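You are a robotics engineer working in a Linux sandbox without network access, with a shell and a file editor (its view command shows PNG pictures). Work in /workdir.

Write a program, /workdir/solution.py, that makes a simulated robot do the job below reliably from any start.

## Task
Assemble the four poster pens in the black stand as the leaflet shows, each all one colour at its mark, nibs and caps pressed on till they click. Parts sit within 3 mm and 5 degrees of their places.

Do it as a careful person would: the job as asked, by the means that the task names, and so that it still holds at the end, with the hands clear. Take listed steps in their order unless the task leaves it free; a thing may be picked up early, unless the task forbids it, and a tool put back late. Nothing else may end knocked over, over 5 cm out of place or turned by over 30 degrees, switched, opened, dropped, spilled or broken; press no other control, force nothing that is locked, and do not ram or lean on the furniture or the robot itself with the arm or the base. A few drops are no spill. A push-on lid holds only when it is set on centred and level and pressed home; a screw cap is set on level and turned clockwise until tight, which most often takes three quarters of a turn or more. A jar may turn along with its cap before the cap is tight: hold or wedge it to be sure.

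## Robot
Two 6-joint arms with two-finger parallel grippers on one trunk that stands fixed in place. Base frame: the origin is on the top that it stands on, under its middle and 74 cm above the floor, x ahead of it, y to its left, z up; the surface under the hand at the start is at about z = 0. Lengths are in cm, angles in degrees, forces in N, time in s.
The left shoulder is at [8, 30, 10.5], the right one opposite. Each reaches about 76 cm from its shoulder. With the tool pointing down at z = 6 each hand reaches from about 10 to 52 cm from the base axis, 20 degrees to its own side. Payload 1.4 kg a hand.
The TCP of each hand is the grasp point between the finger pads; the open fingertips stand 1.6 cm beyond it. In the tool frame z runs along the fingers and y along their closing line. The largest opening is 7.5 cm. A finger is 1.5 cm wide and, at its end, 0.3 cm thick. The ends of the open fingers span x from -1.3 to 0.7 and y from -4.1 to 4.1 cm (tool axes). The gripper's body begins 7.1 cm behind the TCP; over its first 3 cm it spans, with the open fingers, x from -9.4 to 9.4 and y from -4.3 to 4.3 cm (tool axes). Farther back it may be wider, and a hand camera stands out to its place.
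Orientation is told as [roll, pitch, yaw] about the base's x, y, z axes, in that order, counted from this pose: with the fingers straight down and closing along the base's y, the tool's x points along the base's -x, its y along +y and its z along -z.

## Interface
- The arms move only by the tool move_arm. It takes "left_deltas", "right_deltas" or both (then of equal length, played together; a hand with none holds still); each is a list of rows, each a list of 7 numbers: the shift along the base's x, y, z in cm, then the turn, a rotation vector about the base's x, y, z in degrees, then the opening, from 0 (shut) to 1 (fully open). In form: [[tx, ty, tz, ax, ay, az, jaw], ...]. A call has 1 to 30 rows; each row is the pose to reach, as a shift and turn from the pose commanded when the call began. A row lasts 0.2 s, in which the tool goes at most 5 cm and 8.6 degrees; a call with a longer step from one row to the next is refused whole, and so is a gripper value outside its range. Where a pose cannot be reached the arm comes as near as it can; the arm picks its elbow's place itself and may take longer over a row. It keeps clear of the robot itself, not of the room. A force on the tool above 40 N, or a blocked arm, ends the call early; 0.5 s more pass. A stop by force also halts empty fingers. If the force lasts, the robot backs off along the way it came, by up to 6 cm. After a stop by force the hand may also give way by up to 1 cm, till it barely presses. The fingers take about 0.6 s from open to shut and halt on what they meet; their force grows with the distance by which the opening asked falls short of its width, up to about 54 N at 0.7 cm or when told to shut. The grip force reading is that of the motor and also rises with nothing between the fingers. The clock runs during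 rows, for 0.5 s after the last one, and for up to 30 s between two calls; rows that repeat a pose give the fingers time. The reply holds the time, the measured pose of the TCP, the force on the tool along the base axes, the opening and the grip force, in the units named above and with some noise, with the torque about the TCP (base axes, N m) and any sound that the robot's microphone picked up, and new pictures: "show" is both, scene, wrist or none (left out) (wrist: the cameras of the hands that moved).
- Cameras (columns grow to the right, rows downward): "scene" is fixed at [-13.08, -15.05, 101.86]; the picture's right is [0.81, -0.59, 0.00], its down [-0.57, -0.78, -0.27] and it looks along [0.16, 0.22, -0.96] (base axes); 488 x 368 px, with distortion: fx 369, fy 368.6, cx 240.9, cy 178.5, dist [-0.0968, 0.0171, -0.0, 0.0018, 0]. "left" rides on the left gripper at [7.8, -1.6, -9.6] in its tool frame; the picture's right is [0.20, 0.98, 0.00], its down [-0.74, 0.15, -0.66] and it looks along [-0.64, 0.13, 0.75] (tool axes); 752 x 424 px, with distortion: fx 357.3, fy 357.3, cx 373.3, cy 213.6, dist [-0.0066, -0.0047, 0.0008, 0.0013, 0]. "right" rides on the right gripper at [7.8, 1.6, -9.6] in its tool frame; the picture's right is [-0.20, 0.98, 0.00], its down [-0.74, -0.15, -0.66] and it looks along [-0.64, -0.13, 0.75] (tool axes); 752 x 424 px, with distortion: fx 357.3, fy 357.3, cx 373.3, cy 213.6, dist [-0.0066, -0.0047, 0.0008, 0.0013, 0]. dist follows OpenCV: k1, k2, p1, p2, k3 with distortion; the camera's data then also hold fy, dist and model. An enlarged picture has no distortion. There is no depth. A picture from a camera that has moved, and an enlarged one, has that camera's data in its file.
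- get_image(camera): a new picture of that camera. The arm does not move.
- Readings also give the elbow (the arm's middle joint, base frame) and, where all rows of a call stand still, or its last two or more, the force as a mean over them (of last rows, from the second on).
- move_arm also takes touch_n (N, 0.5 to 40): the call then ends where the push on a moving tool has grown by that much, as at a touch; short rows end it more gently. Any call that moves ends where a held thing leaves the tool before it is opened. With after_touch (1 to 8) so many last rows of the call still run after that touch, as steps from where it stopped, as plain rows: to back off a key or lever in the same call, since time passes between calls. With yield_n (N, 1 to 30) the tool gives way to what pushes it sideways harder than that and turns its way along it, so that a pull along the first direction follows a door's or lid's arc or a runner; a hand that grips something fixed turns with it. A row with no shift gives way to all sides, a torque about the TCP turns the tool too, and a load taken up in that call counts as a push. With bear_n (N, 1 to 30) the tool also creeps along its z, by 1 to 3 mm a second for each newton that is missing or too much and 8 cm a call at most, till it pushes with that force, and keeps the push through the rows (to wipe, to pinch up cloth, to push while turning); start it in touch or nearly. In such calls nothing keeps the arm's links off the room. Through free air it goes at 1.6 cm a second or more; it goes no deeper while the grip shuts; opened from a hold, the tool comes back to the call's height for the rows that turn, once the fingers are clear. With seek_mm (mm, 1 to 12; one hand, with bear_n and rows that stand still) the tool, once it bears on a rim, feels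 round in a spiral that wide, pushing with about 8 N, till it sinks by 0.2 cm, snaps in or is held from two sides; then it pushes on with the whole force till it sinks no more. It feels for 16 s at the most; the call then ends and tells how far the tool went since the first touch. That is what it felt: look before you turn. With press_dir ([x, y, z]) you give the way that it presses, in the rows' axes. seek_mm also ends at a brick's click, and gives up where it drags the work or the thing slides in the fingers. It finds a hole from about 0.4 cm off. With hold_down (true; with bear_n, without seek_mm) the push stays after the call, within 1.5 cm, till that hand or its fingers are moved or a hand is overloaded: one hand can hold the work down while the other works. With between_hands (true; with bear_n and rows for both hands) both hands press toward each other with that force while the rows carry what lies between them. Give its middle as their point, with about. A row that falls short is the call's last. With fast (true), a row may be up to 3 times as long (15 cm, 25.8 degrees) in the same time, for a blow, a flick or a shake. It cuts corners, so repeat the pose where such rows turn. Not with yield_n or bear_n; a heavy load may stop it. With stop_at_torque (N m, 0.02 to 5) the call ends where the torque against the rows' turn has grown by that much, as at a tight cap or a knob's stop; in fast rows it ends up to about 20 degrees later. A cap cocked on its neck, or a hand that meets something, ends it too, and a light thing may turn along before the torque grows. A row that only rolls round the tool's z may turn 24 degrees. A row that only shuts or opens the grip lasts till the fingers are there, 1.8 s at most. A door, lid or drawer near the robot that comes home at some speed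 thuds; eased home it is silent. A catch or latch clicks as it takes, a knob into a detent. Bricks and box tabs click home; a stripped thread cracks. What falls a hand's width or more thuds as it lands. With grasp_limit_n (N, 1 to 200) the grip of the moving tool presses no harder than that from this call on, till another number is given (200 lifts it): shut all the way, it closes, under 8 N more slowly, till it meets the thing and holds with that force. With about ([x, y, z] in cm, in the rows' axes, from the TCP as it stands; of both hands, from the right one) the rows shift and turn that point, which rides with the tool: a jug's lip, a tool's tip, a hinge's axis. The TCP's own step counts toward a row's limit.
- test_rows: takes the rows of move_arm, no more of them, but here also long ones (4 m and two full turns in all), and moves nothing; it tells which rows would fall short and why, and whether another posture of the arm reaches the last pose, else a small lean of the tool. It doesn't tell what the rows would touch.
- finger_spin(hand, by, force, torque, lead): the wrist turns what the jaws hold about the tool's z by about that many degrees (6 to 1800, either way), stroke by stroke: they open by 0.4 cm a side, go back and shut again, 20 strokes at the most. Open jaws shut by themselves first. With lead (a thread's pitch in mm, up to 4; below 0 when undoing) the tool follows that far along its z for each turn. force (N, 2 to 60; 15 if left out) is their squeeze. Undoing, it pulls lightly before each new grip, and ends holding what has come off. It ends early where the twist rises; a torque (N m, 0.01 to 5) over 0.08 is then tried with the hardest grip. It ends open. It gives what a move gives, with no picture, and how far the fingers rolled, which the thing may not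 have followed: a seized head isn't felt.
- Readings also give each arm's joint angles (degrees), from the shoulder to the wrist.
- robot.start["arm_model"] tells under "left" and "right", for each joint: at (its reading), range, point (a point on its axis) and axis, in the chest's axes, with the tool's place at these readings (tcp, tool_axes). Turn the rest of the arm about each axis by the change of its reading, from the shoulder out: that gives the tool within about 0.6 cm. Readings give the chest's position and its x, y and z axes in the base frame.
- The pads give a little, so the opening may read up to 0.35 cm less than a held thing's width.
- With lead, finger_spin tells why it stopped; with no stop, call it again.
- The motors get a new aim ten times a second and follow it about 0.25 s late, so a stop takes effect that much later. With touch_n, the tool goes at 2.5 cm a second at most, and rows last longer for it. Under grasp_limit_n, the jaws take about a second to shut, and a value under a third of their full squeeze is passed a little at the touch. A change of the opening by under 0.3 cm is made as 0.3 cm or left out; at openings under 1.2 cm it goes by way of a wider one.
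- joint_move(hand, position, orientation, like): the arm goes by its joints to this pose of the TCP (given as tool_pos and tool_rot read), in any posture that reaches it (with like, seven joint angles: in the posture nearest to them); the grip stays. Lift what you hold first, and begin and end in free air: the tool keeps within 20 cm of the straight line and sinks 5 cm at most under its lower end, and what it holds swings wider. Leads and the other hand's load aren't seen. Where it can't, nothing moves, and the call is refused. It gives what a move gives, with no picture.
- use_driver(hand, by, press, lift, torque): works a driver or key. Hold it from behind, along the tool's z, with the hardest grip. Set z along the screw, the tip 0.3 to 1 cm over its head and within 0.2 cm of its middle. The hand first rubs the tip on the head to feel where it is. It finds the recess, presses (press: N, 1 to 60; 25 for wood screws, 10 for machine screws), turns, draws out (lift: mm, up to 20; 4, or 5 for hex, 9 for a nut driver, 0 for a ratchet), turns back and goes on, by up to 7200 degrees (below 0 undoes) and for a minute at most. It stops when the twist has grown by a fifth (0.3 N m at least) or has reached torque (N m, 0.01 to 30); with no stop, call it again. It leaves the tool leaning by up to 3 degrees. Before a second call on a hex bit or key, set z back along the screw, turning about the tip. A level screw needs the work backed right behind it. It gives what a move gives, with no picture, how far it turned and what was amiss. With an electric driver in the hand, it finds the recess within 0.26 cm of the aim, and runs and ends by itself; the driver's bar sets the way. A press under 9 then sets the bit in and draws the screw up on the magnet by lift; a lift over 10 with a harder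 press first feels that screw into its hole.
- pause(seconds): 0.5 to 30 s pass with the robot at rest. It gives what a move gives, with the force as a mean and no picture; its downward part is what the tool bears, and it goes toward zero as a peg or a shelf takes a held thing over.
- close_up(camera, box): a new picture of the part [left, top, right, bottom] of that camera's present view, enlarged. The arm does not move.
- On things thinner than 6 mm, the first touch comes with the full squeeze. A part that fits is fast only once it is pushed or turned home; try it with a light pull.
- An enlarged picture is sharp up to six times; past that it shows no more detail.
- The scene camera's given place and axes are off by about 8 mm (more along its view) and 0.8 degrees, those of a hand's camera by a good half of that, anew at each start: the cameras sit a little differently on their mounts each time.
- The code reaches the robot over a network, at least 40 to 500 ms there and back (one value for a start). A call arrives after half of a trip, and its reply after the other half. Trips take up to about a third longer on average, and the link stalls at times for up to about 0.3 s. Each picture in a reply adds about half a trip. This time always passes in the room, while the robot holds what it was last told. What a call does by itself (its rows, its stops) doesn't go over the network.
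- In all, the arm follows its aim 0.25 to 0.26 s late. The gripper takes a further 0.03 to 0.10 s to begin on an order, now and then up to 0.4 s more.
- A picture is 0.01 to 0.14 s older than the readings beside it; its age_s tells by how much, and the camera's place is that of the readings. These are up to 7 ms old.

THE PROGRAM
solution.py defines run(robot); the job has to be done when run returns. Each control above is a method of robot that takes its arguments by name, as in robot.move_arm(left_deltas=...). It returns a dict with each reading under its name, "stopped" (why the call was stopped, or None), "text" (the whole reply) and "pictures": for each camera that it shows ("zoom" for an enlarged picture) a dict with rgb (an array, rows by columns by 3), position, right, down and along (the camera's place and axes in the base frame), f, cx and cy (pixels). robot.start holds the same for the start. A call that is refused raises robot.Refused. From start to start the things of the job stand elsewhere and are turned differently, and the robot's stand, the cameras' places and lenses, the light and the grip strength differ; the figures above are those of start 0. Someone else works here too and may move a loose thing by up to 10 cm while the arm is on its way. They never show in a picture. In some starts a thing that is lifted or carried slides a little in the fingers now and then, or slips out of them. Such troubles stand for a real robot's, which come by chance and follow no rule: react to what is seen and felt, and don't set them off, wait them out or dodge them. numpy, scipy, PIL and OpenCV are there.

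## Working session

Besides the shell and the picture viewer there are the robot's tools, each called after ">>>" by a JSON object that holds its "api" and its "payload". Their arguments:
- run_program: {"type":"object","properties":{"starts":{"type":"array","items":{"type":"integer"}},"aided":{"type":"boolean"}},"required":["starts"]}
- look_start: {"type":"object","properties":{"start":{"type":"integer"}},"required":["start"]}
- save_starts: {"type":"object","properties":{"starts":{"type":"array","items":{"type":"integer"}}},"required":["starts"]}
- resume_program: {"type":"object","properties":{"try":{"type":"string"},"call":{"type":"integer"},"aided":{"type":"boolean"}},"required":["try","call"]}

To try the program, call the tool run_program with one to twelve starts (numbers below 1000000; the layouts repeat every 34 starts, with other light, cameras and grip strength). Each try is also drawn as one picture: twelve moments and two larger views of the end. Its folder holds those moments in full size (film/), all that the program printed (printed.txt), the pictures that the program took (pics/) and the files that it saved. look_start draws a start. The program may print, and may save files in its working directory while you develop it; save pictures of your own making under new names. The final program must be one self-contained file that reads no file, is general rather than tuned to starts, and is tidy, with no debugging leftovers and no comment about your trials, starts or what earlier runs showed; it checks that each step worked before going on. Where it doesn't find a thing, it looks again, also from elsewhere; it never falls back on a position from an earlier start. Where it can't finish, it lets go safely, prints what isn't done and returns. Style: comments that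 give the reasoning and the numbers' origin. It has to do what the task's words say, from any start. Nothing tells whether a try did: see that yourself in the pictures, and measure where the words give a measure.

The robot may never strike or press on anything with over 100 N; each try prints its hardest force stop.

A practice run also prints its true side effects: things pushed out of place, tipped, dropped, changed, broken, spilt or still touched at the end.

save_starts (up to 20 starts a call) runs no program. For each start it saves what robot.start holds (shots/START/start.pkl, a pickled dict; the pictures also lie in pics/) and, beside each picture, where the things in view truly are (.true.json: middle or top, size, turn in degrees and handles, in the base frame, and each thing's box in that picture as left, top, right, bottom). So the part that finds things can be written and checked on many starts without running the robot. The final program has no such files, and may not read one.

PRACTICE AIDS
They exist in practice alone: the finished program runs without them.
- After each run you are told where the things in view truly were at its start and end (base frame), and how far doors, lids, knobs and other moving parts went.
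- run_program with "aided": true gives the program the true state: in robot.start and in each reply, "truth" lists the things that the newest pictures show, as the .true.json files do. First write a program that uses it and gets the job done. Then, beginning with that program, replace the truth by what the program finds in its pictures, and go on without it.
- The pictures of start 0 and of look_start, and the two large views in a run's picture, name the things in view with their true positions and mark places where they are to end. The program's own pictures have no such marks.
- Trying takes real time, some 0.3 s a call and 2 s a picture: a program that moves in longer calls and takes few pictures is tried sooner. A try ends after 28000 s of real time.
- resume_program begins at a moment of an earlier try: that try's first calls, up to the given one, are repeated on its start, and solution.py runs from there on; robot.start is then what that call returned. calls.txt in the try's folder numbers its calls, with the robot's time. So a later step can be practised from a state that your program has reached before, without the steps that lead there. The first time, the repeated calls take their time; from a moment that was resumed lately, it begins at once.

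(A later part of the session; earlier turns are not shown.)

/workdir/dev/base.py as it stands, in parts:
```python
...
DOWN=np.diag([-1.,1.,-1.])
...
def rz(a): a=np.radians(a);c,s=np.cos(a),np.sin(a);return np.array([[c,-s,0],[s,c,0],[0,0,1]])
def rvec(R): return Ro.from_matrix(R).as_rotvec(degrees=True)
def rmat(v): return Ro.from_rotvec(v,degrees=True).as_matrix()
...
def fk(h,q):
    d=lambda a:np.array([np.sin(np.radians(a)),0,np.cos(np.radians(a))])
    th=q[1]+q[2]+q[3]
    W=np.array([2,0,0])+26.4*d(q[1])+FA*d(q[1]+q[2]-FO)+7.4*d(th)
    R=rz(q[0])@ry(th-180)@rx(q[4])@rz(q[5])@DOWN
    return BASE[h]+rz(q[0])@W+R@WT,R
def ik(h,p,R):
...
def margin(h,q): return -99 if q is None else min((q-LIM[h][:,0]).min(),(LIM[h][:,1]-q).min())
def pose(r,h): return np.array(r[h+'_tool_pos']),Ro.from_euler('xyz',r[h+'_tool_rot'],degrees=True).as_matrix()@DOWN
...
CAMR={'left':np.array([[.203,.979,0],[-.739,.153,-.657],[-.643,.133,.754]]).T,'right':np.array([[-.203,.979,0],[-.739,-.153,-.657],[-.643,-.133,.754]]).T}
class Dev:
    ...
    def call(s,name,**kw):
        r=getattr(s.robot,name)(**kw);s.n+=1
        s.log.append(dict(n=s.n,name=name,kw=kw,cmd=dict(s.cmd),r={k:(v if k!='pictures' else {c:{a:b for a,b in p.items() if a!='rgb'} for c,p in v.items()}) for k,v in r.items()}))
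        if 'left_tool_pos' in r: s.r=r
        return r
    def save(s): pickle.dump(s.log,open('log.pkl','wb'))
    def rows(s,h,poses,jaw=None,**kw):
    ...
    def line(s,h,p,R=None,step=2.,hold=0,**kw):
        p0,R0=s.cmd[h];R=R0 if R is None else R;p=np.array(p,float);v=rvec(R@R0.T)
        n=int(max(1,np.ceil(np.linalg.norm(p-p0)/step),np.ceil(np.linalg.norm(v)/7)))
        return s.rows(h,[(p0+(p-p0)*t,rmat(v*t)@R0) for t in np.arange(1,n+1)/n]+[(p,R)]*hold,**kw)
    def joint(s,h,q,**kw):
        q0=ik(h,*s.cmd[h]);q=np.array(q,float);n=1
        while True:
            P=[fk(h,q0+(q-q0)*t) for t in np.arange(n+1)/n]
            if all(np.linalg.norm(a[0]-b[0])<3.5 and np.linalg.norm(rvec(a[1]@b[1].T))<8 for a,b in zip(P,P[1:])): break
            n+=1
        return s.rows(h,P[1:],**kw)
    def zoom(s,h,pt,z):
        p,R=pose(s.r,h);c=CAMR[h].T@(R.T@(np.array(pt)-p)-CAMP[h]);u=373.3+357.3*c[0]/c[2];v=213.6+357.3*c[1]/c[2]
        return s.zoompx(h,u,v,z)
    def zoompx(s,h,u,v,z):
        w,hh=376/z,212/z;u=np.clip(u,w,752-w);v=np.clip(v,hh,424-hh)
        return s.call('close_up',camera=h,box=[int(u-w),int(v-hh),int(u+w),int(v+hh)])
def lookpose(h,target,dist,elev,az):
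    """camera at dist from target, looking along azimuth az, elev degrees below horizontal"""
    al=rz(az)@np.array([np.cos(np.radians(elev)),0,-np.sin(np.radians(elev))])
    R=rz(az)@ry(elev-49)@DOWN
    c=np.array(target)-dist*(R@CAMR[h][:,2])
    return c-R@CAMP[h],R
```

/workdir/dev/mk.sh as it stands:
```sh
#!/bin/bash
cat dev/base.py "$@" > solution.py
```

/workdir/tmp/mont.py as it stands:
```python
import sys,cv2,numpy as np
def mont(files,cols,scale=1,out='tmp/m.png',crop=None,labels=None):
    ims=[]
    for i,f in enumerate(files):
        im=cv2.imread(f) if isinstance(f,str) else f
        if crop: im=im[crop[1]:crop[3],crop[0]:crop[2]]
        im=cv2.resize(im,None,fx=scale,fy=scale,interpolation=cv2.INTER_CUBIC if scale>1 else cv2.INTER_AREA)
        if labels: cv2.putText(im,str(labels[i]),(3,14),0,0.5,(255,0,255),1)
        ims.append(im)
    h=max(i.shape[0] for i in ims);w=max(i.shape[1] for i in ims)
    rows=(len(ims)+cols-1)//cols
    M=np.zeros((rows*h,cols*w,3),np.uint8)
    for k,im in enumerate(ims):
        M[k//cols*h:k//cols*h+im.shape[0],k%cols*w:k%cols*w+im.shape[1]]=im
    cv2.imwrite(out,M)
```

```bash
cd /workdir; ls runs/005*/pics | grep png | tr '\n' ' '; cat runs/005*/printed.txt
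```

```text
000_left.png 000_right.png 000_scene.png 005_right.png 006_zoom.png 007_zoom.png 009_right.png 010_zoom.png 014_right.png 015_zoom.png 017_left.png 018_right.png 019_zoom.png 020_zoom.png 023_left.png 024_right.png 025_zoom.png 026_zoom.png 028_left.png 029_right.png 030_zoom.png 031_zoom.png 034_right.png 036_left.png 037_zoom.png 039_left.png 041_zoom.png 043_left.png 044_zoom.png 046_left.png 047_zoom.png 050_left.png 051_zoom.png 053_left.png 054_zoom.png 056_left.png 058_zoom.png 060_left.png 062_zoom.png 4  right q [ 58.96   0.21 112.92  77.87  -0.2    1.02] err [0.06 0.09 0.01] [-0.16  0.32 -0.64] F [-0.3, 0.9, -0.3]
time_s: 5.8
left_tool_pos: [27.3, 26.2, 15.96]
left_tool_rot: [-0.1, 0.3, -0.3]
left_ft_force: [0.3, 0.7, -0.6]
left_mean force: [0.62, 0.0, 0.67]
left_ft_torque: [-0.01, -0.03, 0.0]
left_gripper_width: 7.5
left_gripper_force: 0.0
left_joint angles: [8.4, -2.0, 0.0, 98.8, 83.5, 89.9, 8.1]
left_elbow: [7.12, 29.79, 36.88]
right_tool_pos: [15.5, -14.49, 10.06]
right_tool_rot: [0.2, 11.3, 59.4]
right_ft_force: [-0.3, 0.9, -0.3]
right_mean force: [0.46, 0.35, 0.35]
right_ft_torque: [0.0, -0.02, 0.02]
right_gripper_width: 7.5
right_gripper_force: 0.0
right_joint angles: [58.7, 0.7, 0.0, 112.5, 78.1, 90.0, -0.7]
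right_elbow: [7.2, -28.0, 36.89]
right joints allow a turn about the tool's z of: [120.0, -120.0]
chest position: [0.0, -0.0, 10.51]
chest axes: [[1.0, 0.0, 0.0], [0.0, 1.0, 0.0], [0.0, 0.0, 1.0]]
8  right q [ 65.29 -13.5  134.67  74.78  -1.3    4.52] err [0.76 1.99 0.86] [ 1.06 -0.31 -2.73] F [1.0, 0.2, 0.4]
12 see gripper right q [ 98.67 -28.12 132.7   30.15 -21.23 -19.73] err [1.17 1.51 0.74] [ 1.39  1.62 -0.75] F [0.0, 0.9, 0.5]
15  left q [-26.77  -9.76 107.8   81.95   0.    86.77] err [ 0.05  0.07 -0.11] [-0.04  0.14 -0.3 ] F [1.4, -0.7, 0.5]
20  left q [-36.6    0.08  98.84  81.08   0.     6.6 ] err [-0.09  0.07 -0.08] [0.05 0.09 0.4 ] F [0.2, 0.4, 0.1]
25  left q [-47.71  -5.67 104.29  81.38   0.   -62.29] err [ 0.06 -0.1   0.02] [-0.32  0.01  0.5 ] F [0.2, 1.0, -0.3]
30  right q [25.3   2.93 98.18 78.89  0.    4.7 ] err [0.95 1.72 0.74] [ 1.12 -0.98 -1.99] F [-1.1, -0.4, -0.1]
32  left q [-64.4   -7.22 115.74  82.45  -0.84   4.32] err [ 0.01 -0.09  0.04] [-0.21 -0.23 -0.32] F [0.8, -0.8, 0.0]
35  left q [-63.07   6.63 108.94  85.4   -1.1    2.87] err [-0.07  0.04  0.08] [ 0.01 -0.42 -0.04] F [-0.5, 1.6, 0.2]
38  left q [-66.07 -25.77 128.82  72.98   0.42   6.05] err [ 0.   -0.22  0.01] [-0.01  0.22 -0.11] F [0.6, 0.5, 0.3]
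41  left q [-63.48 -12.34 119.39  77.96  -3.31  33.34] err [ 0.04  0.05 -0.21] [-0.01 -0.22 -0.41] F [-1.1, 1.1, -0.3]
44  left q [-65.23 -15.74 121.93  78.75   3.42 -34.62] err [ 0.11 -0.11  0.08] [-0.21 -0.06  0.29] F [1.0, -1.3, 0.6]
47  left q [-64.23 -17.96 123.42  77.     5.47 -65.65] err [-0.01  0.02  0.09] [0.05 0.22 0.12] F [-0.2, -1.0, -0.4]
50  left q [-69.62 -16.51 129.88  67.63   5.92 -80.32] err [-0.03  0.06  0.19] [-0.36  0.02  0.57] F [1.2, 0.4, 0.2]
53  left q [-62.82 -14.01 124.18  70.12  -0.96  72.81] err [ 0.13  0.04 -0.11] [ 0.13 -0.18 -0.5 ] F [0.1, -0.6, -0.6]
```

```bash
cd /workdir; python3 -c "
import pickle
L=pickle.load(open('runs/005_start17/log.pkl','rb'))
for l in L:
    t=[x for x in l['r']['text'].split('\n') if not x.startswith(('left_','right_','chest','time_s','right joints','left joints'))]
    if l['name']=='move_arm' and t: print(l['n'],t)
print(L[6]['r'].keys())
"; python3 -c "
import sys,glob;sys.path.insert(0,'tmp')
from mont import *
P='runs/005_start17/pics/'
mont([P+x+'.png' for x in ['005_right','006_zoom','007_zoom','010_zoom','036_left','037_zoom']],2,1,'tmp/m1.png')
mont([P+x+'.png' for x in ['019_zoom','020_zoom','025_zoom','026_zoom','030_zoom','031_zoom']],2,1,'tmp/m2.png')
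"
```

```text
7 ["right hand out of reach, approached as far as the arm can: row 3 (row 3: the arm would meet the robot's body; short by 2.1 cm and 2.0 degrees)"]
dict_keys(['stopped', 'text', 'time_s', 'left_tool_pos', 'left_tool_rot', 'left_ft_force', 'left_ft_torque', 'left_gripper_width', 'left_gripper_force', 'left_joint angles', 'left_elbow', 'right_tool_pos', 'right_tool_rot', 'right_ft_force', 'right_ft_torque', 'right_gripper_width', 'right_gripper_force', 'right_joint angles', 'right_elbow', 'right hand out of reach, approached as far as the arm can', "right joints allow a turn about the tool's z of", 'chest position', 'chest axes', 'pictures'])
```

View /workdir/tmp/m1.png

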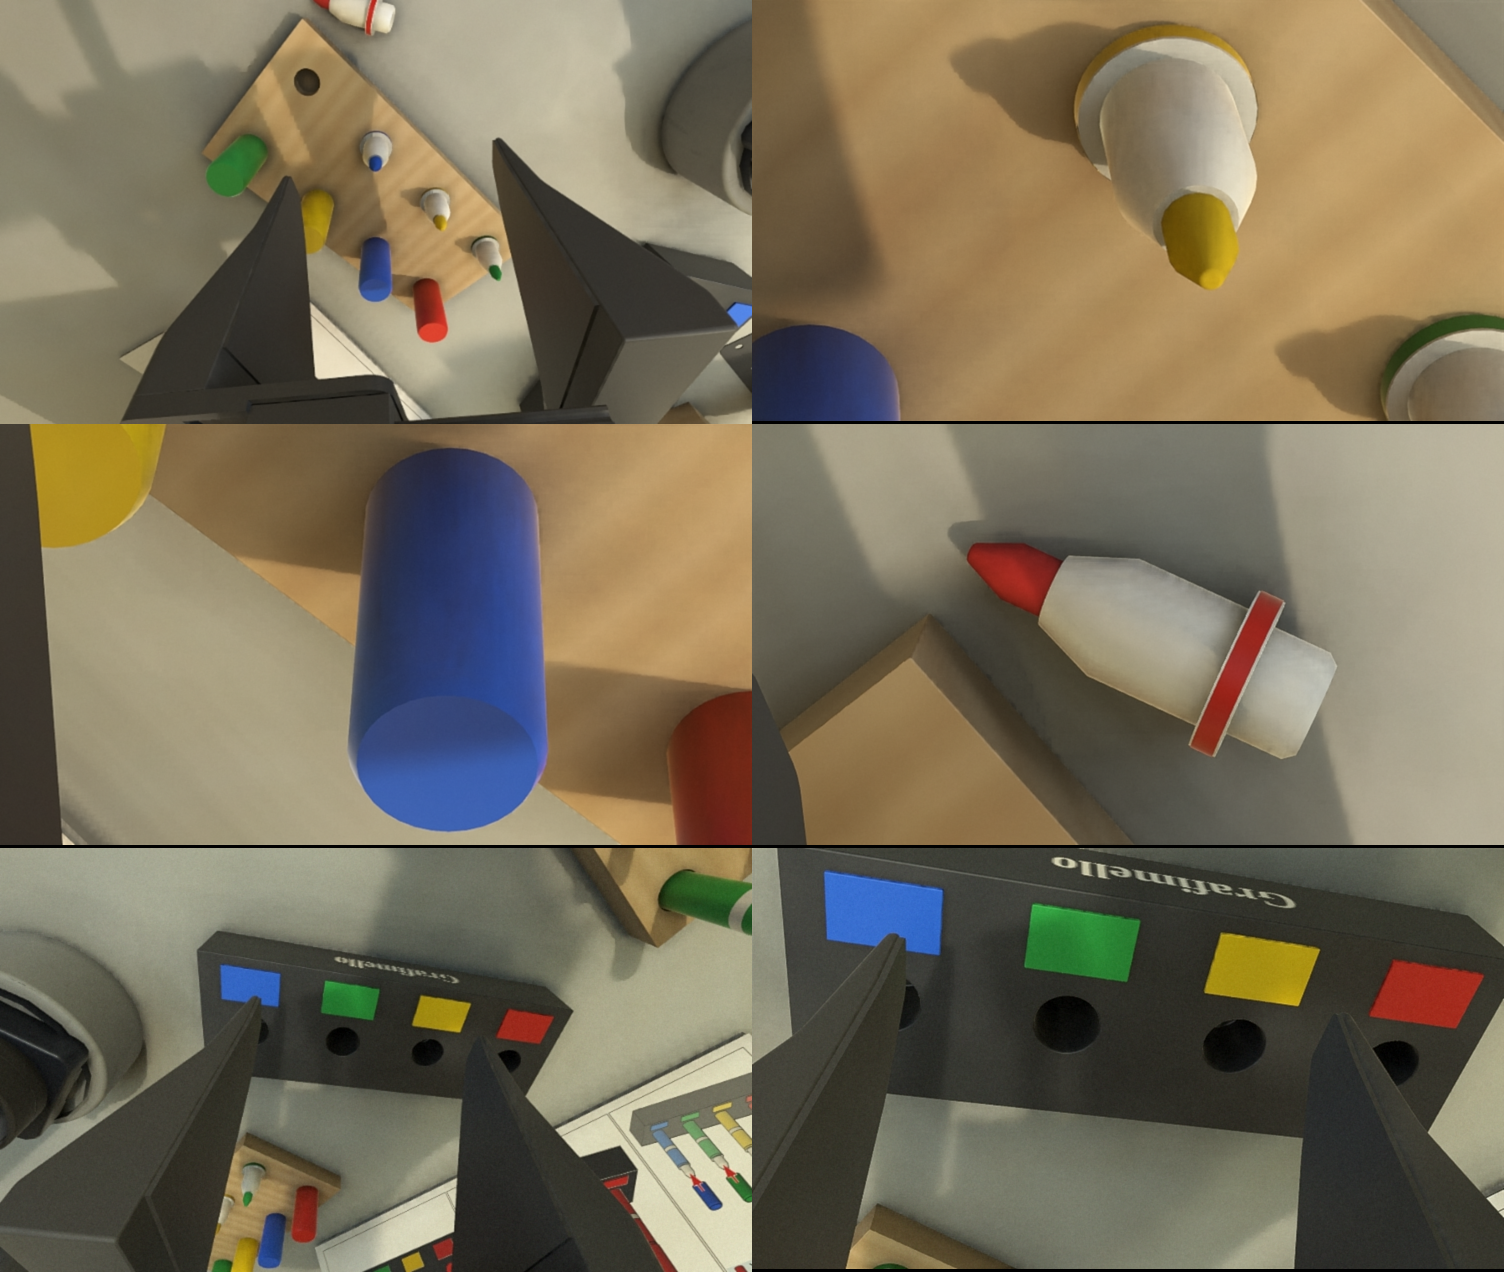

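View /workdir/tmp/m2.png

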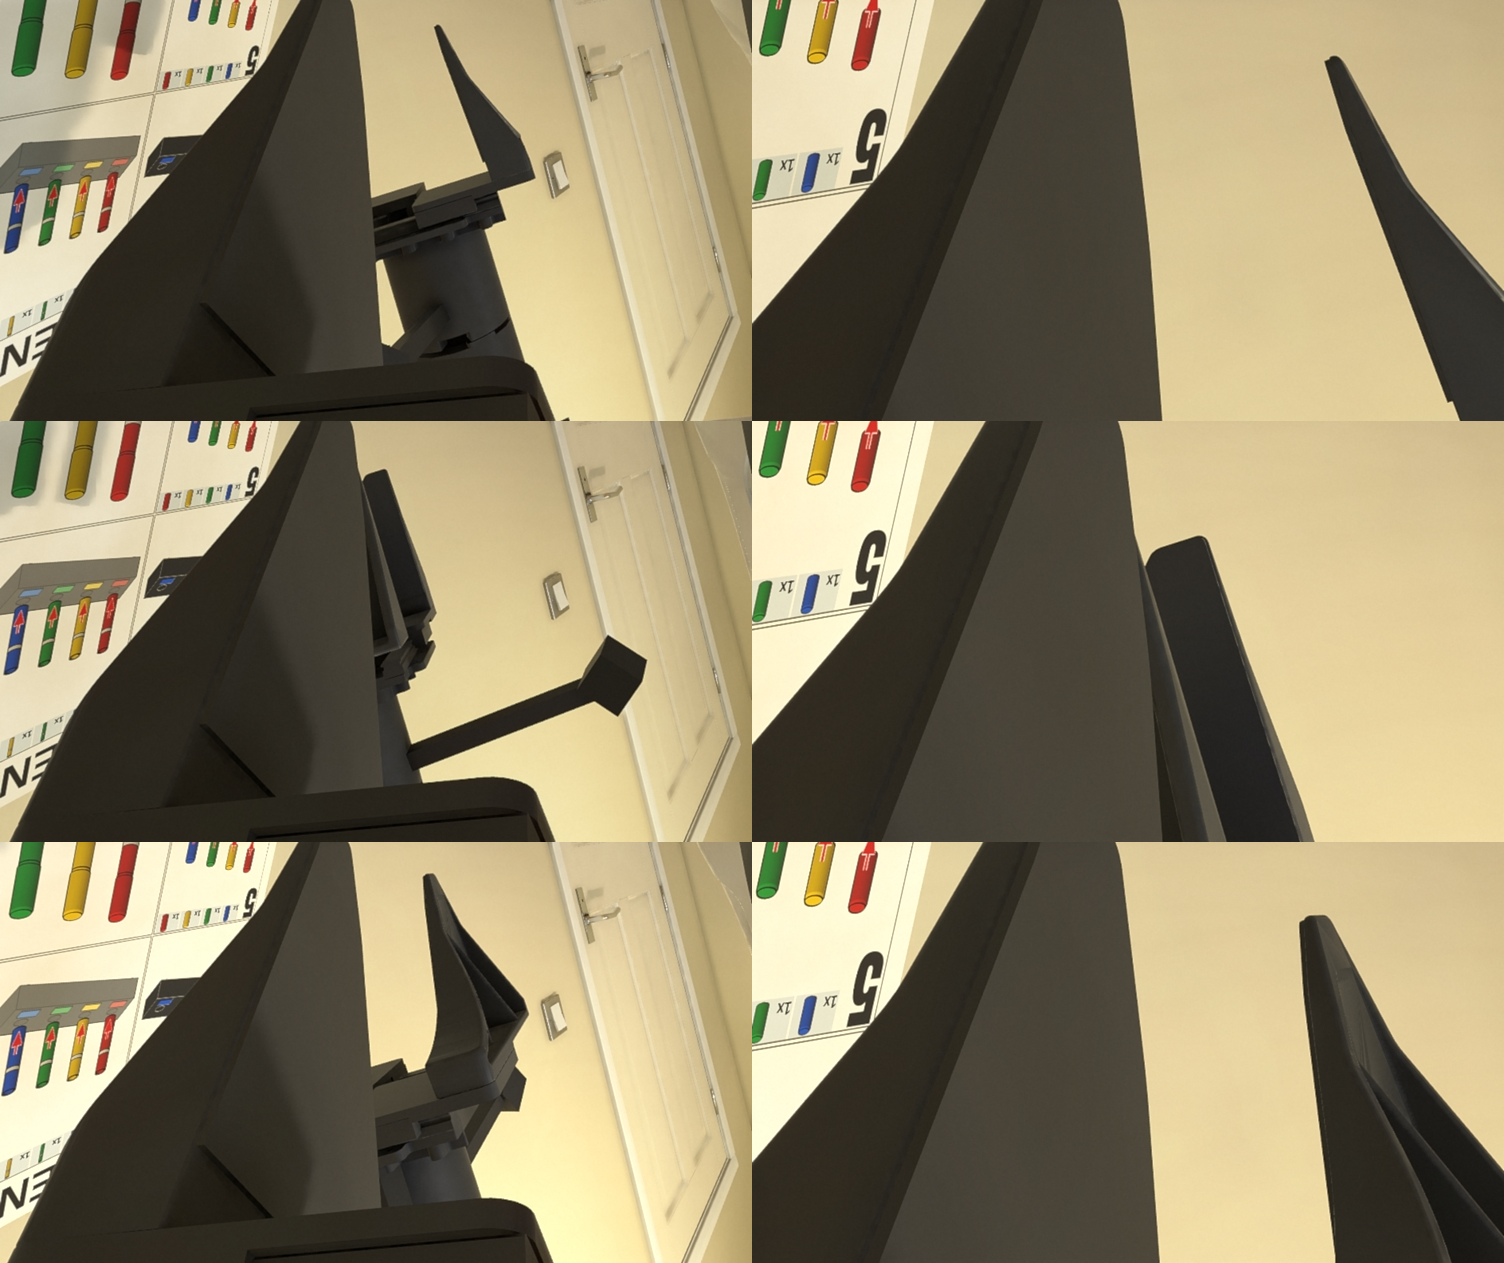

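```bash
cd /workdir; cat > dev/off.py <<'E'
# offline helpers
exec(open('/workdir/dev/base.py').read())
import json,glob,sys
sys.path.insert(0,'/workdir/tmp')
from mont import mont
from scipy.optimize import least_squares
from scipy.ndimage import map_coordinates
class Pic:
    def __init__(s,f):
        s.f0=f;j=json.load(open(f[:-4]+'.json'));s.j=j;s.rgb=cv2.imread(f)[...,::-1].copy()
        s.p=np.array(j['position']);R=np.array([j['right'],j['down'],j['along']]).T;u,_,vt=np.linalg.svd(R);s.R=u@vt
        s.f=j['f'];s.fy=j.get('fy',s.f);s.cx=j['cx'];s.cy=j['cy'];s.dist=np.array(j.get('dist',[0]*5),float)
    def proj(s,X,p=None,R=None):
        p=s.p if p is None else p;R=s.R if R is None else R
        return s.projc((np.asarray(X,float)-p)@R)
    def projc(s,c):
        x=c[...,0]/c[...,2];y=c[...,1]/c[...,2];k1,k2,p1,p2,k3=s.dist;r2=x*x+y*y;g=1+r2*(k1+r2*(k2+r2*k3))
        return np.stack([s.cx+s.f*(x*g+2*p1*x*y+p2*(r2+2*x*x)),s.cy+s.fy*(y*g+p1*(r2+2*y*y)+2*p2*x*y)],-1)
    def K(s): return np.array([[s.f,0,s.cx],[0,s.fy,s.cy],[0,0,1]])
def edges(pic,uv,n,rng,sig=0.8):
    t=np.arange(-rng-1,rng+1.01,0.25)
    im=cv2.GaussianBlur(pic.rgb.astype(np.float32),(0,0),sig)
    tan=np.stack([-n[:,1],n[:,0]],1)
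    prof=0
    for o in (-1,0,1):
        P=uv[:,None]+n[:,None]*t[None,:,None]+tan[:,None]*o
        prof=prof+np.stack([map_coordinates(im[...,c],[P[...,1],P[...,0]],order=3 if 0 else 1,mode='nearest') for c in range(3)],-1)/3
    g=np.linalg.norm(prof[:,8:]-prof[:,:-8],axis=-1)/2;tt=t[4:-4]
    k=g.argmax(1);off=np.zeros(len(k))
    for i,kk in enumerate(k):
        a,b=max(0,kk-6),min(len(tt),kk+7);w=np.maximum(g[i,a:b]-0.5*g[i,kk],0);off[i]=(w*tt[a:b]).sum()/max(w.sum(),1e-9)
    h,w=pic.rgb.shape[:2]
    ok=(uv[:,0]>3)&(uv[:,1]>3)&(uv[:,0]<w-4)&(uv[:,1]<h-4)&(k>0)&(k<len(tt)-1)
    return off,g.max(1)*ok
E
cat > tmp/t.py <<'E'
exec(open('dev/off.py').read())
P='runs/005_start17/pics/'
L=pickle.load(open('runs/005_start17/log.pkl','rb'))
for l in L:
    if l['name']=='move_arm' and 'pictures' in l['r']:
        for h,c in l['r']['pictures'].items():
            p,R=pose(l['r'],h);print(l['n'],h,R.T@(c['position']-p),rvec(CAMR[h].T@R.T@np.array([c['right'],c['down'],c['along']]).T))
names=['036_left','039_left','043_left','046_left','050_left','053_left','056_left','060_left']
ims=[]
for n in names:
    pic=Pic(P+n+'.png');im=pic.rgb[...,::-1].copy()
    C=np.array([[-10,-3.6,3.8],[10,-3.6,3.8],[10,3.6,3.8],[-10,3.6,3.8]])@rz(-150).T+[15.5,12.7,0]
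    cv2.polylines(im,[pic.proj(C).round().astype(np.int32)],True,(255,0,255));ims.append(im)
mont(ims,3,0.75,'tmp/m1.png')
E
python3 tmp/t.py
```

```text
4 right [ 7.75  1.59 -9.6 ] [0.07 0.07 0.03]
8 right [ 7.72  1.59 -9.59] [0.06 0.05 0.09]
12 right [ 7.82  1.59 -9.56] [ 0.03 -0.04  0.08]
15 left [ 7.95 -1.64 -9.62] [0.04 0.06 0.09]
20 left [ 7.82 -1.74 -9.62] [ 0.13 -0.05 -0.02]
25 left [ 7.71 -1.62 -9.63] [ 0.01 -0.03 -0.05]
30 right [ 7.75  1.61 -9.62] [0.13 0.03 0.02]
32 left [ 7.71 -1.7  -9.67] [ 0.07 -0.06 -0.03]
35 left [ 7.71 -1.72 -9.65] [ 0.1  -0.05 -0.04]
38 left [ 7.71 -1.71 -9.63] [ 0.08 -0.06 -0.03]
41 left [ 7.81 -1.73 -9.65] [ 0.06 -0.05  0.01]
44 left [ 7.71 -1.65 -9.68] [ 0.02 -0.07 -0.04]
47 left [ 7.69 -1.58 -9.65] [-0.01 -0.09 -0.05]
50 left [ 7.76 -1.55 -9.67] [-0.09 -0.04 -0.04]
53 left [ 7.89 -1.77 -9.65] [0.07 0.07 0.06]
```

View /workdir/tmp/m1.png

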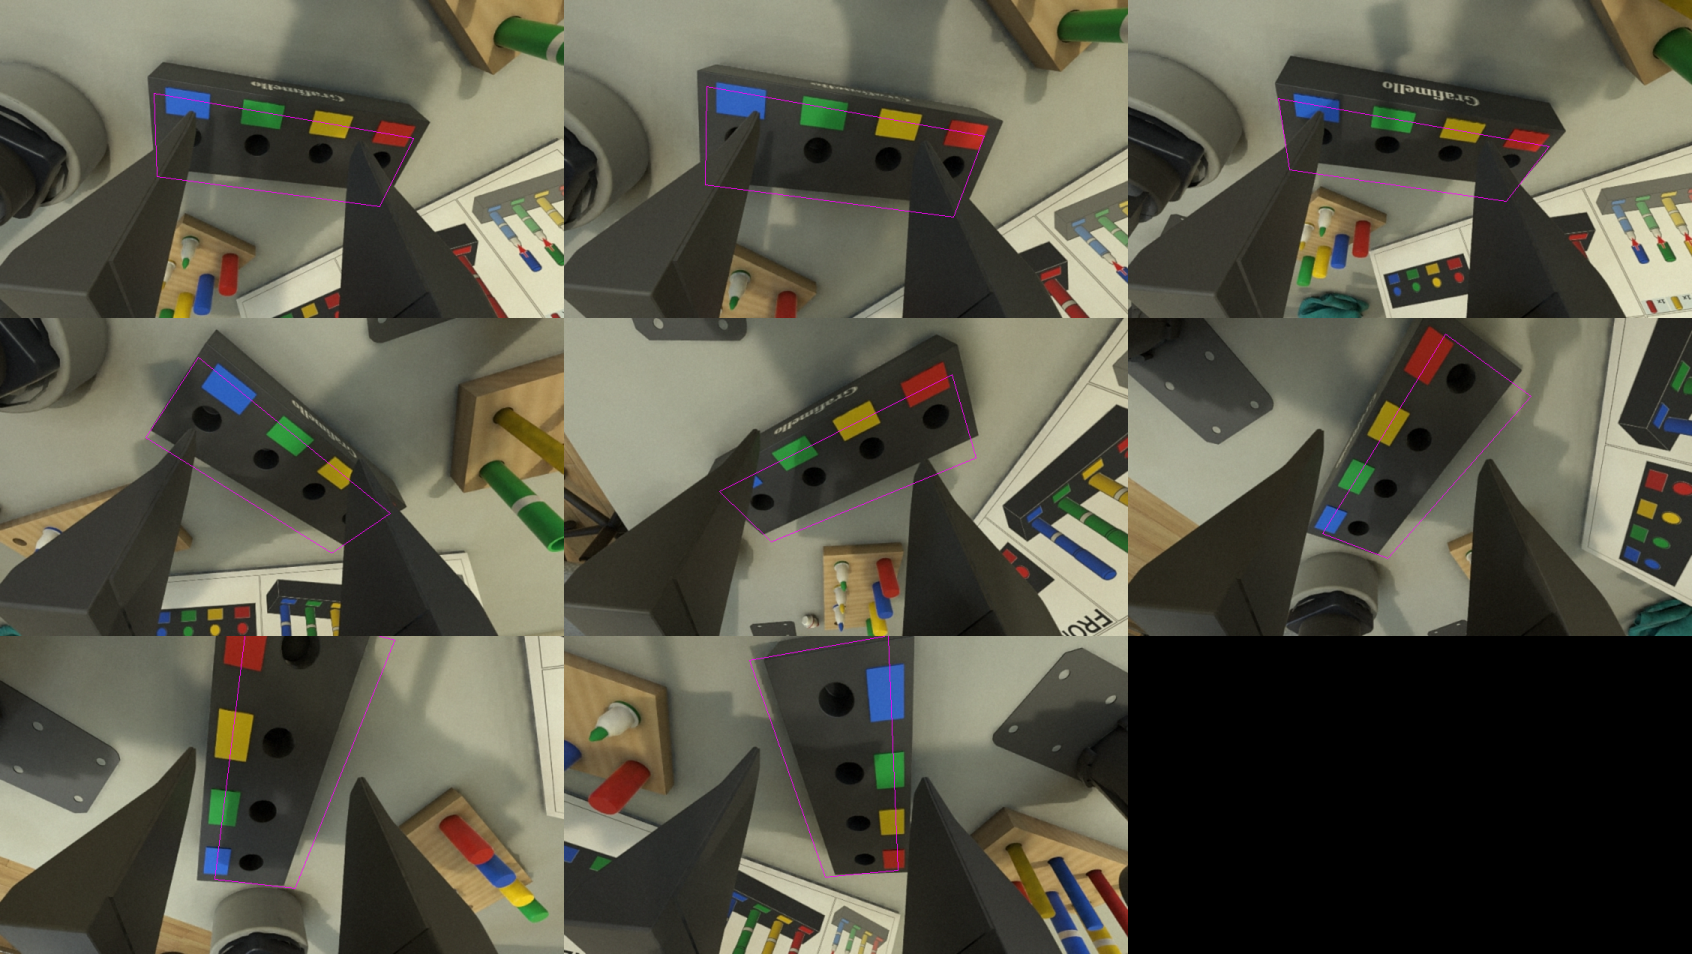

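```bash
cd /workdir; cat >> dev/off.py <<'E'
def rect(cx,cy,w,d,z,step=0.25,trim=0.15):
    P=[];T=[]
    for a,b in [((-1,-1),(1,-1)),((1,-1),(1,1)),((1,1),(-1,1)),((-1,1),(-1,-1))]:
        a=np.array(a)*[w/2,d/2]+[cx,cy];b=np.array(b)*[w/2,d/2]+[cx,cy]
        n=step if isinstance(step,int) else 10
        t=np.linspace(trim,1-trim,n)[:,None];P.append(np.c_[a+(b-a)*t,np.full(n,z)]);T.append(np.tile(np.r_[(b-a)/np.linalg.norm(b-a),0],(n,1)))
    return np.vstack(P),np.vstack(T)
def circ(cx,cy,r,z,n=32):
    a=np.arange(n)*2*np.pi/n
    return np.c_[cx+r*np.cos(a),cy+r*np.sin(a),np.full(n,z)],np.c_[-np.sin(a),np.cos(a),0*a]
def normals(pic,X,T,p,R):
    uv=pic.proj(X,p,R);t=pic.proj(X+T*1e-3,p,R)-uv;t/=np.linalg.norm(t,axis=1)[:,None]
    return uv,np.stack([t[:,1],-t[:,0]],1)
def blobs(pic):
    hsv=cv2.cvtColor(pic.rgb,cv2.COLOR_RGB2HSV).astype(int);H,S,V=hsv[...,0]*2,hsv[...,1],hsv[...,2]
    ok=(S>120)&(V>70);out=[]
    for m in [(H<16)|(H>340),(H>40)&(H<62),(H>100)&(H<160),(H>200)&(H<245)]:
        n,lab,st,ce=cv2.connectedComponentsWithStats((m&ok).astype(np.uint8));out.append([(ce[i],st[i,4]) for i in range(1,n) if st[i,4]>150])
    return out
E
cat > tmp/t.py <<'E'
exec(open('dev/off.py').read())
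P='runs/005_start17/pics/'
names=[('036_left','037_zoom'),('039_left','041_zoom'),('043_left','044_zoom'),('046_left','047_zoom'),('050_left','051_zoom'),('053_left','054_zoom'),('056_left','058_zoom'),('060_left','062_zoom')]
pics=[[Pic(P+n+'.png') for n in nn] for nn in names]
SR=rz(-150);SP=np.array([15.5,12.7,0])
def model(g):
    pitch,w,d,ym,yh,rh,t=g;A=[]
    for k in range(4): A+=[rect((k-1.5)*pitch,ym,w,d,3.8+t),circ((k-1.5)*pitch,yh,rh,3.8)]
    A.append(rect(0,0,20,7.2,3.8,30,0.04))
    return np.vstack([a[0] for a in A])@SR.T+SP,np.vstack([a[1] for a in A])@SR.T
g=np.array([5,2.9,2.2,-2.2,0.6,0.97,0.03])
E=np.zeros((len(pics),6))
def cp(pic,e): return pic.p+e[:3],rmat(e[3:])@pic.R
for i,(pic,_) in enumerate(pics):
    B=blobs(pic);M=np.array([[(k-1.5)*g[0],g[3],3.8] for k in range(4)])@SR.T+SP;u=pic.proj(M);obs=[]
    for k in range(4):
        c=[b for b in B[k] if np.linalg.norm(b[0]-u[k])<45 and b[1]>400]
        if c: obs.append((k,min(c,key=lambda b:np.linalg.norm(b[0]-u[k]))[0]))
    E[i]=least_squares(lambda e:np.r_[np.concatenate([pic.proj(M[k],*cp(pic,e))-o for k,o in obs]),e[:3]*2,e[3:]*.5],E[i],loss='soft_l1').x
for it,rng in enumerate([9,7,5,4,3,2,2,1.5,1.5]):
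    X,T=model(g);O=[]
    for i,pp in enumerate(pics):
        for j,pic in enumerate(pp):
            uv,n=normals(pic,X,T,*cp(pic,E[i]));off,s=edges(pic,uv,n,rng*(1+j));ok=s>3
            O.append((i,pic,ok,(uv+n*off[:,None])[ok],n[ok]))
    def res(x):
        X,_=model(x[:7]);E=x[7:].reshape(-1,6)
        return np.concatenate([((pic.proj(X[ok],*cp(pic,E[i]))-u)*n).sum(1) for i,pic,ok,u,n in O]+[[(x[6]-0.03)*20]])
    r=least_squares(res,np.r_[g,E.ravel()],loss='cauchy',f_scale=max(0.3,rng/5),max_nfev=15);g=r.x[:7];E=r.x[7:].reshape(-1,6)
    print(rng,np.round(g,3).tolist(),np.median(abs(r.fun)))
print(E)
for i,(pic,_) in enumerate(pics): print(pic.R.T@E[i,:3],pic.R.T@E[i,3:])
X,T=model(g);ims=[]
for i in (0,3,5,6):
    pic=pics[i][1];im=pic.rgb[...,::-1].copy()
    for u in pic.proj(X,*cp(pic,E[i])): cv2.circle(im,tuple((u*16).round().astype(int)),16,(255,0,255),-1,cv2.LINE_AA,4)
    ims.append(im)
mont(ims,2,1,'tmp/m1.png')
E
time python3 tmp/t.py
```

```text
9 [5.011, 2.812, 1.825, -2.204, 0.41, 0.919, 0.162] 0.26304581223753015
7 [5.013, 2.814, 1.823, -2.203, 0.408, 0.938, 0.147] 0.21722682209646937
5 [5.014, 2.814, 1.823, -2.203, 0.408, 0.939, 0.148] 0.21043934040207313
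4 [5.014, 2.813, 1.822, -2.203, 0.408, 0.939, 0.149] 0.20711106367636062
3 [5.014, 2.813, 1.822, -2.202, 0.409, 0.939, 0.15] 0.20208979190339965
2 [5.013, 2.813, 1.822, -2.202, 0.41, 0.939, 0.153] 0.19338858468396458
2 [5.013, 2.813, 1.822, -2.202, 0.41, 0.939, 0.153] 0.19378111346757035
1.5 [5.013, 2.813, 1.822, -2.201, 0.41, 0.939, 0.154] 0.1854771592742706
1.5 [5.013, 2.813, 1.822, -2.201, 0.41, 0.939, 0.154] 0.18629658367006463
[[-0.72 -0.96 -1.79 -2.06 -4.51 -0.17]
 [-0.92 -0.64 -1.99 -1.91 -4.66 -0.79]
 [-0.52 -1.23 -1.37 -2.05 -4.07  0.47]
 [-0.58 -0.76 -1.81 -1.86 -4.52 -0.08]
 [-1.   -1.27 -1.17 -2.14 -4.4   0.08]
 [-1.31 -1.25 -0.63 -2.13 -4.42 -0.04]
 [-1.52 -1.08 -0.34 -2.36 -4.24  0.38]
 [-0.48 -0.43 -1.35 -1.79 -4.15  0.12]]
[-1.24 -0.68  1.63] [-4.52  1.76  1.03]
[-1.27 -0.78  1.74] [-4.54  1.97  1.21]
[-1.18 -0.57  1.39] [-4.24  1.47  0.91]
[-0.95 -1.28  1.28] [-4.88 -0.23 -0.19]
[-1.06  0.34  1.66] [-2.28  3.61  2.4 ]
[-0.57  1.04  1.5 ] [0.22 3.97 2.86]
[-0.23  1.31  1.34] [1.56 3.94 2.39]
[-0.23 -1.33  0.64] [-3.22 -2.33 -2.15]
real	0m10.374s
user	0m14.797s
sys	0m0.172s
```

View /workdir/tmp/m1.png

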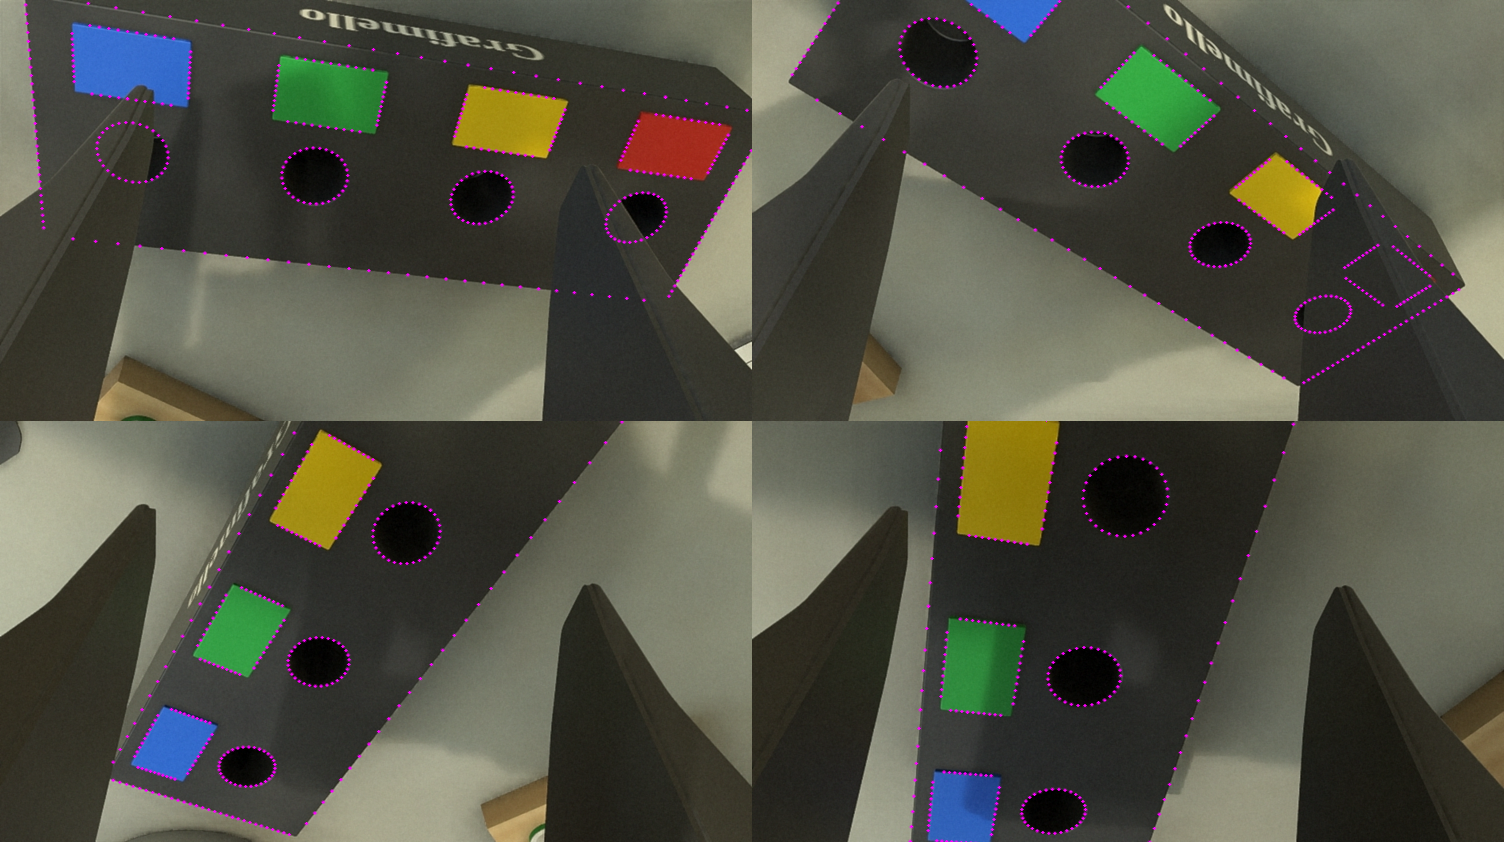

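```bash
cd /workdir; cat > dev/e2.py <<'E'
def run(robot):
    d=Dev(robot)
    def go(h,p,R,tag='',show='wrist'):
        q=ik(h,p,R);assert margin(h,q)>0,(tag,q)
        r=d.joint(h,q);r=d.line(h,p,R,show=show);a,b=pose(r,h)
        assert np.linalg.norm(a-p)<0.5,(tag,r['text'])
        return r
    d.line('left',[27,26,16],DOWN);d.line('right',[30,-25,15],DOWN)
    go('right',*lookpose('right',(24,12,14),42,2,66),'see gripper')
    for j in [1,.75,.5,.25,0,1]:
        d.line('right',d.cmd['right'][0],jaw=j,hold=4,show='wrist');print(d.n,d.r['right_gripper_width'],d.r['right_gripper_force'])
        d.zoompx('right',385,165,2.5 if j>.6 else 5)
    for k,a in enumerate([85,55,25,-5,-35,-65,-95,-125]):
        R=rz(a)@DOWN
        go('left',np.array([26,12,14.])+R@[4.4,0,0],R,show='none')
        d.call('get_image',camera='right');d.zoom('right',(26,12,24),1.3);d.zoom('right',(26,12,18),3.)
    go('right',np.array([30,-25,12.]),DOWN,show='none')
    go('left',np.array([22,16,14.]),rz(-40)@DOWN,show='none')
    for j in [1,.75,.5,.25,0,1]:
        d.line('left',d.cmd['left'][0],jaw=j,hold=4,show='wrist');print(d.n,d.r['left_gripper_width'],d.r['left_gripper_force'])
    # friction: single joints
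    h='right';q0=ik(h,*d.cmd[h])
    for j in range(6):
        out=[]
        for s in [2,0,0.2,0.4,0.6,0.8,1.0,1.2,1.4,1.6,1.8,1.6,1.4,1.2,1.0,.8,.6,.4,.2,0]:
            q=q0.copy();q[j]+=s;r=d.rows(h,[fk(h,q)]);out.append(ik(h,*pose(r,h))[j]-q0[j])
        print('J',j,np.array(out))
    # stiffness: press closed fingers on the table
    d.line(h,[30,-25,4],jaw=0)
    for z in np.r_[np.arange(3,-3.1,-0.4),np.arange(-2.6,3,0.8)]:
        r=d.line(h,[30,-25,z],hold=2);p,R=pose(r,h);print(round(z,2),p,ik(h,*d.cmd[h])-ik(h,p,R),r[h+'_ft_force'],r.get(h+'_mean force'),r[h+'_ft_torque'])
        if r['stopped']: break
    d.line(h,[30,-25,8])
    d.save()
E
dev/mk.sh dev/e2.py
```

```text
(no output)
```

>>> {"api": "run_program", "payload": {"starts": [17]}}

```text
start 17: the program crashed; ended at 18 s after 16 calls; force stops 0; side effects: none; picture: runs/006_start17/film.png
truly, at the start (base frame, cm): iron pen stand middle [15.5, 12.7, 1.9], turned -150.0 degrees; red pen barrel middle [21.6, 33.0, 5.2], turned -90.0 degrees; red ink core middle [16.4, 38.0, 4.6], turned -90.0 degrees; yellow pen barrel middle [21.6, 43.0, 5.2], turned -90.0 degrees; yellow ink core middle [16.4, 28.0, 4.6], turned -90.0 degrees; green pen barrel middle [21.6, 28.0, 5.2], turned -90.0 degrees; blue pen barrel middle [21.6, 38.0, 5.2], turned -90.0 degrees; blue ink core middle [16.4, 33.0, 4.6], turned -90.0 degrees; red pen nib middle [12.3, -19.6, 0.7], turned -138.0 degrees; red pen cap middle [21.6, -4.0, 3.4], turned -90.0 degrees; yellow pen nib middle [16.4, -9.0, 2.7], turned -90.0 degrees; yellow pen cap middle [21.6, -14.0, 3.4], turned -90.0 degrees; green pen nib middle [16.4, -4.0, 2.7], turned -90.0 degrees; green pen cap middle [21.6, -19.0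, 3.4], turned -90.0 degrees; blue pen nib middle [16.4, -14.0, 2.7], turned -90.0 degrees; blue pen cap middle [21.6, -9.0, 3.4], turned -90.0 degrees
truly, at the end (base frame, cm): iron pen stand middle [15.5, 12.7, 1.9], turned -150.0 degrees; red pen barrel middle [21.6, 33.0, 5.2], turned -90.0 degrees; red ink core middle [16.4, 38.0, 4.6], turned -90.0 degrees; yellow pen barrel middle [21.6, 43.0, 5.2], turned -90.0 degrees; yellow ink core middle [16.4, 28.0, 4.6], turned -90.0 degrees; green pen barrel middle [21.6, 28.0, 5.2], turned -90.0 degrees; green ink core middle [16.4, 43.0, 4.6], turned -90.0 degrees; blue pen barrel middle [21.6, 38.0, 5.2], turned -90.0 degrees; blue ink core middle [16.4, 33.0, 4.6], turned -90.0 degrees; red pen nib middle [12.3, -19.6, 0.7], turned -138.0 degrees; red pen cap middle [21.6, -4.0, 3.4], turned -90.0 degrees; yellow pen nib middle [16.4, -9.0, 2.7], turned -90.0 degrees; yellow pen cap middle [21.6, -14.0, 3.4], turned -90.0 degrees; green pen nib middle [16.4, -4.0, 2.7], turned -90.0 degrees; green pen cap middle [21.6, -19.0, 3.4], turned -90.0 degrees; blue pen nib middle [16.4, -14.0, 2.7], turned -90.0 degrees
5 7.5 0.0
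7 5.6 0.1
9 3.8 0.1
11 1.9 0.1
13 0.0 41.4
15 7.5 0.0
Traceback (most recent call last):
  File "solution.py", line 94, in run
    go('left',np.array([26,12,14.])+R@[4.4,0,0],R,show='none')
    ~~^^^^^^^^^^^^^^^^^^^^^^^^^^^^^^^^^^^^^^^^^^^^^^^^^^^^^^^^
  File "solution.py", line 83, in go
    q=ik(h,p,R);assert margin(h,q)>0,(tag,q)
                       ^^^^^^^^^^^^^
AssertionError: ('', array([-41.99,  -0.63, 101.82,  78.81,   0.  , 126.99]))
```

```bash
cd /workdir; sed -i 's/\[85,55,25,-5,-35,-65,-95,-125\]/[66,36,6,-24,-54,-84,-114,-144]/' dev/e2.py; dev/mk.sh dev/e2.py
```

```text
(no output)
```

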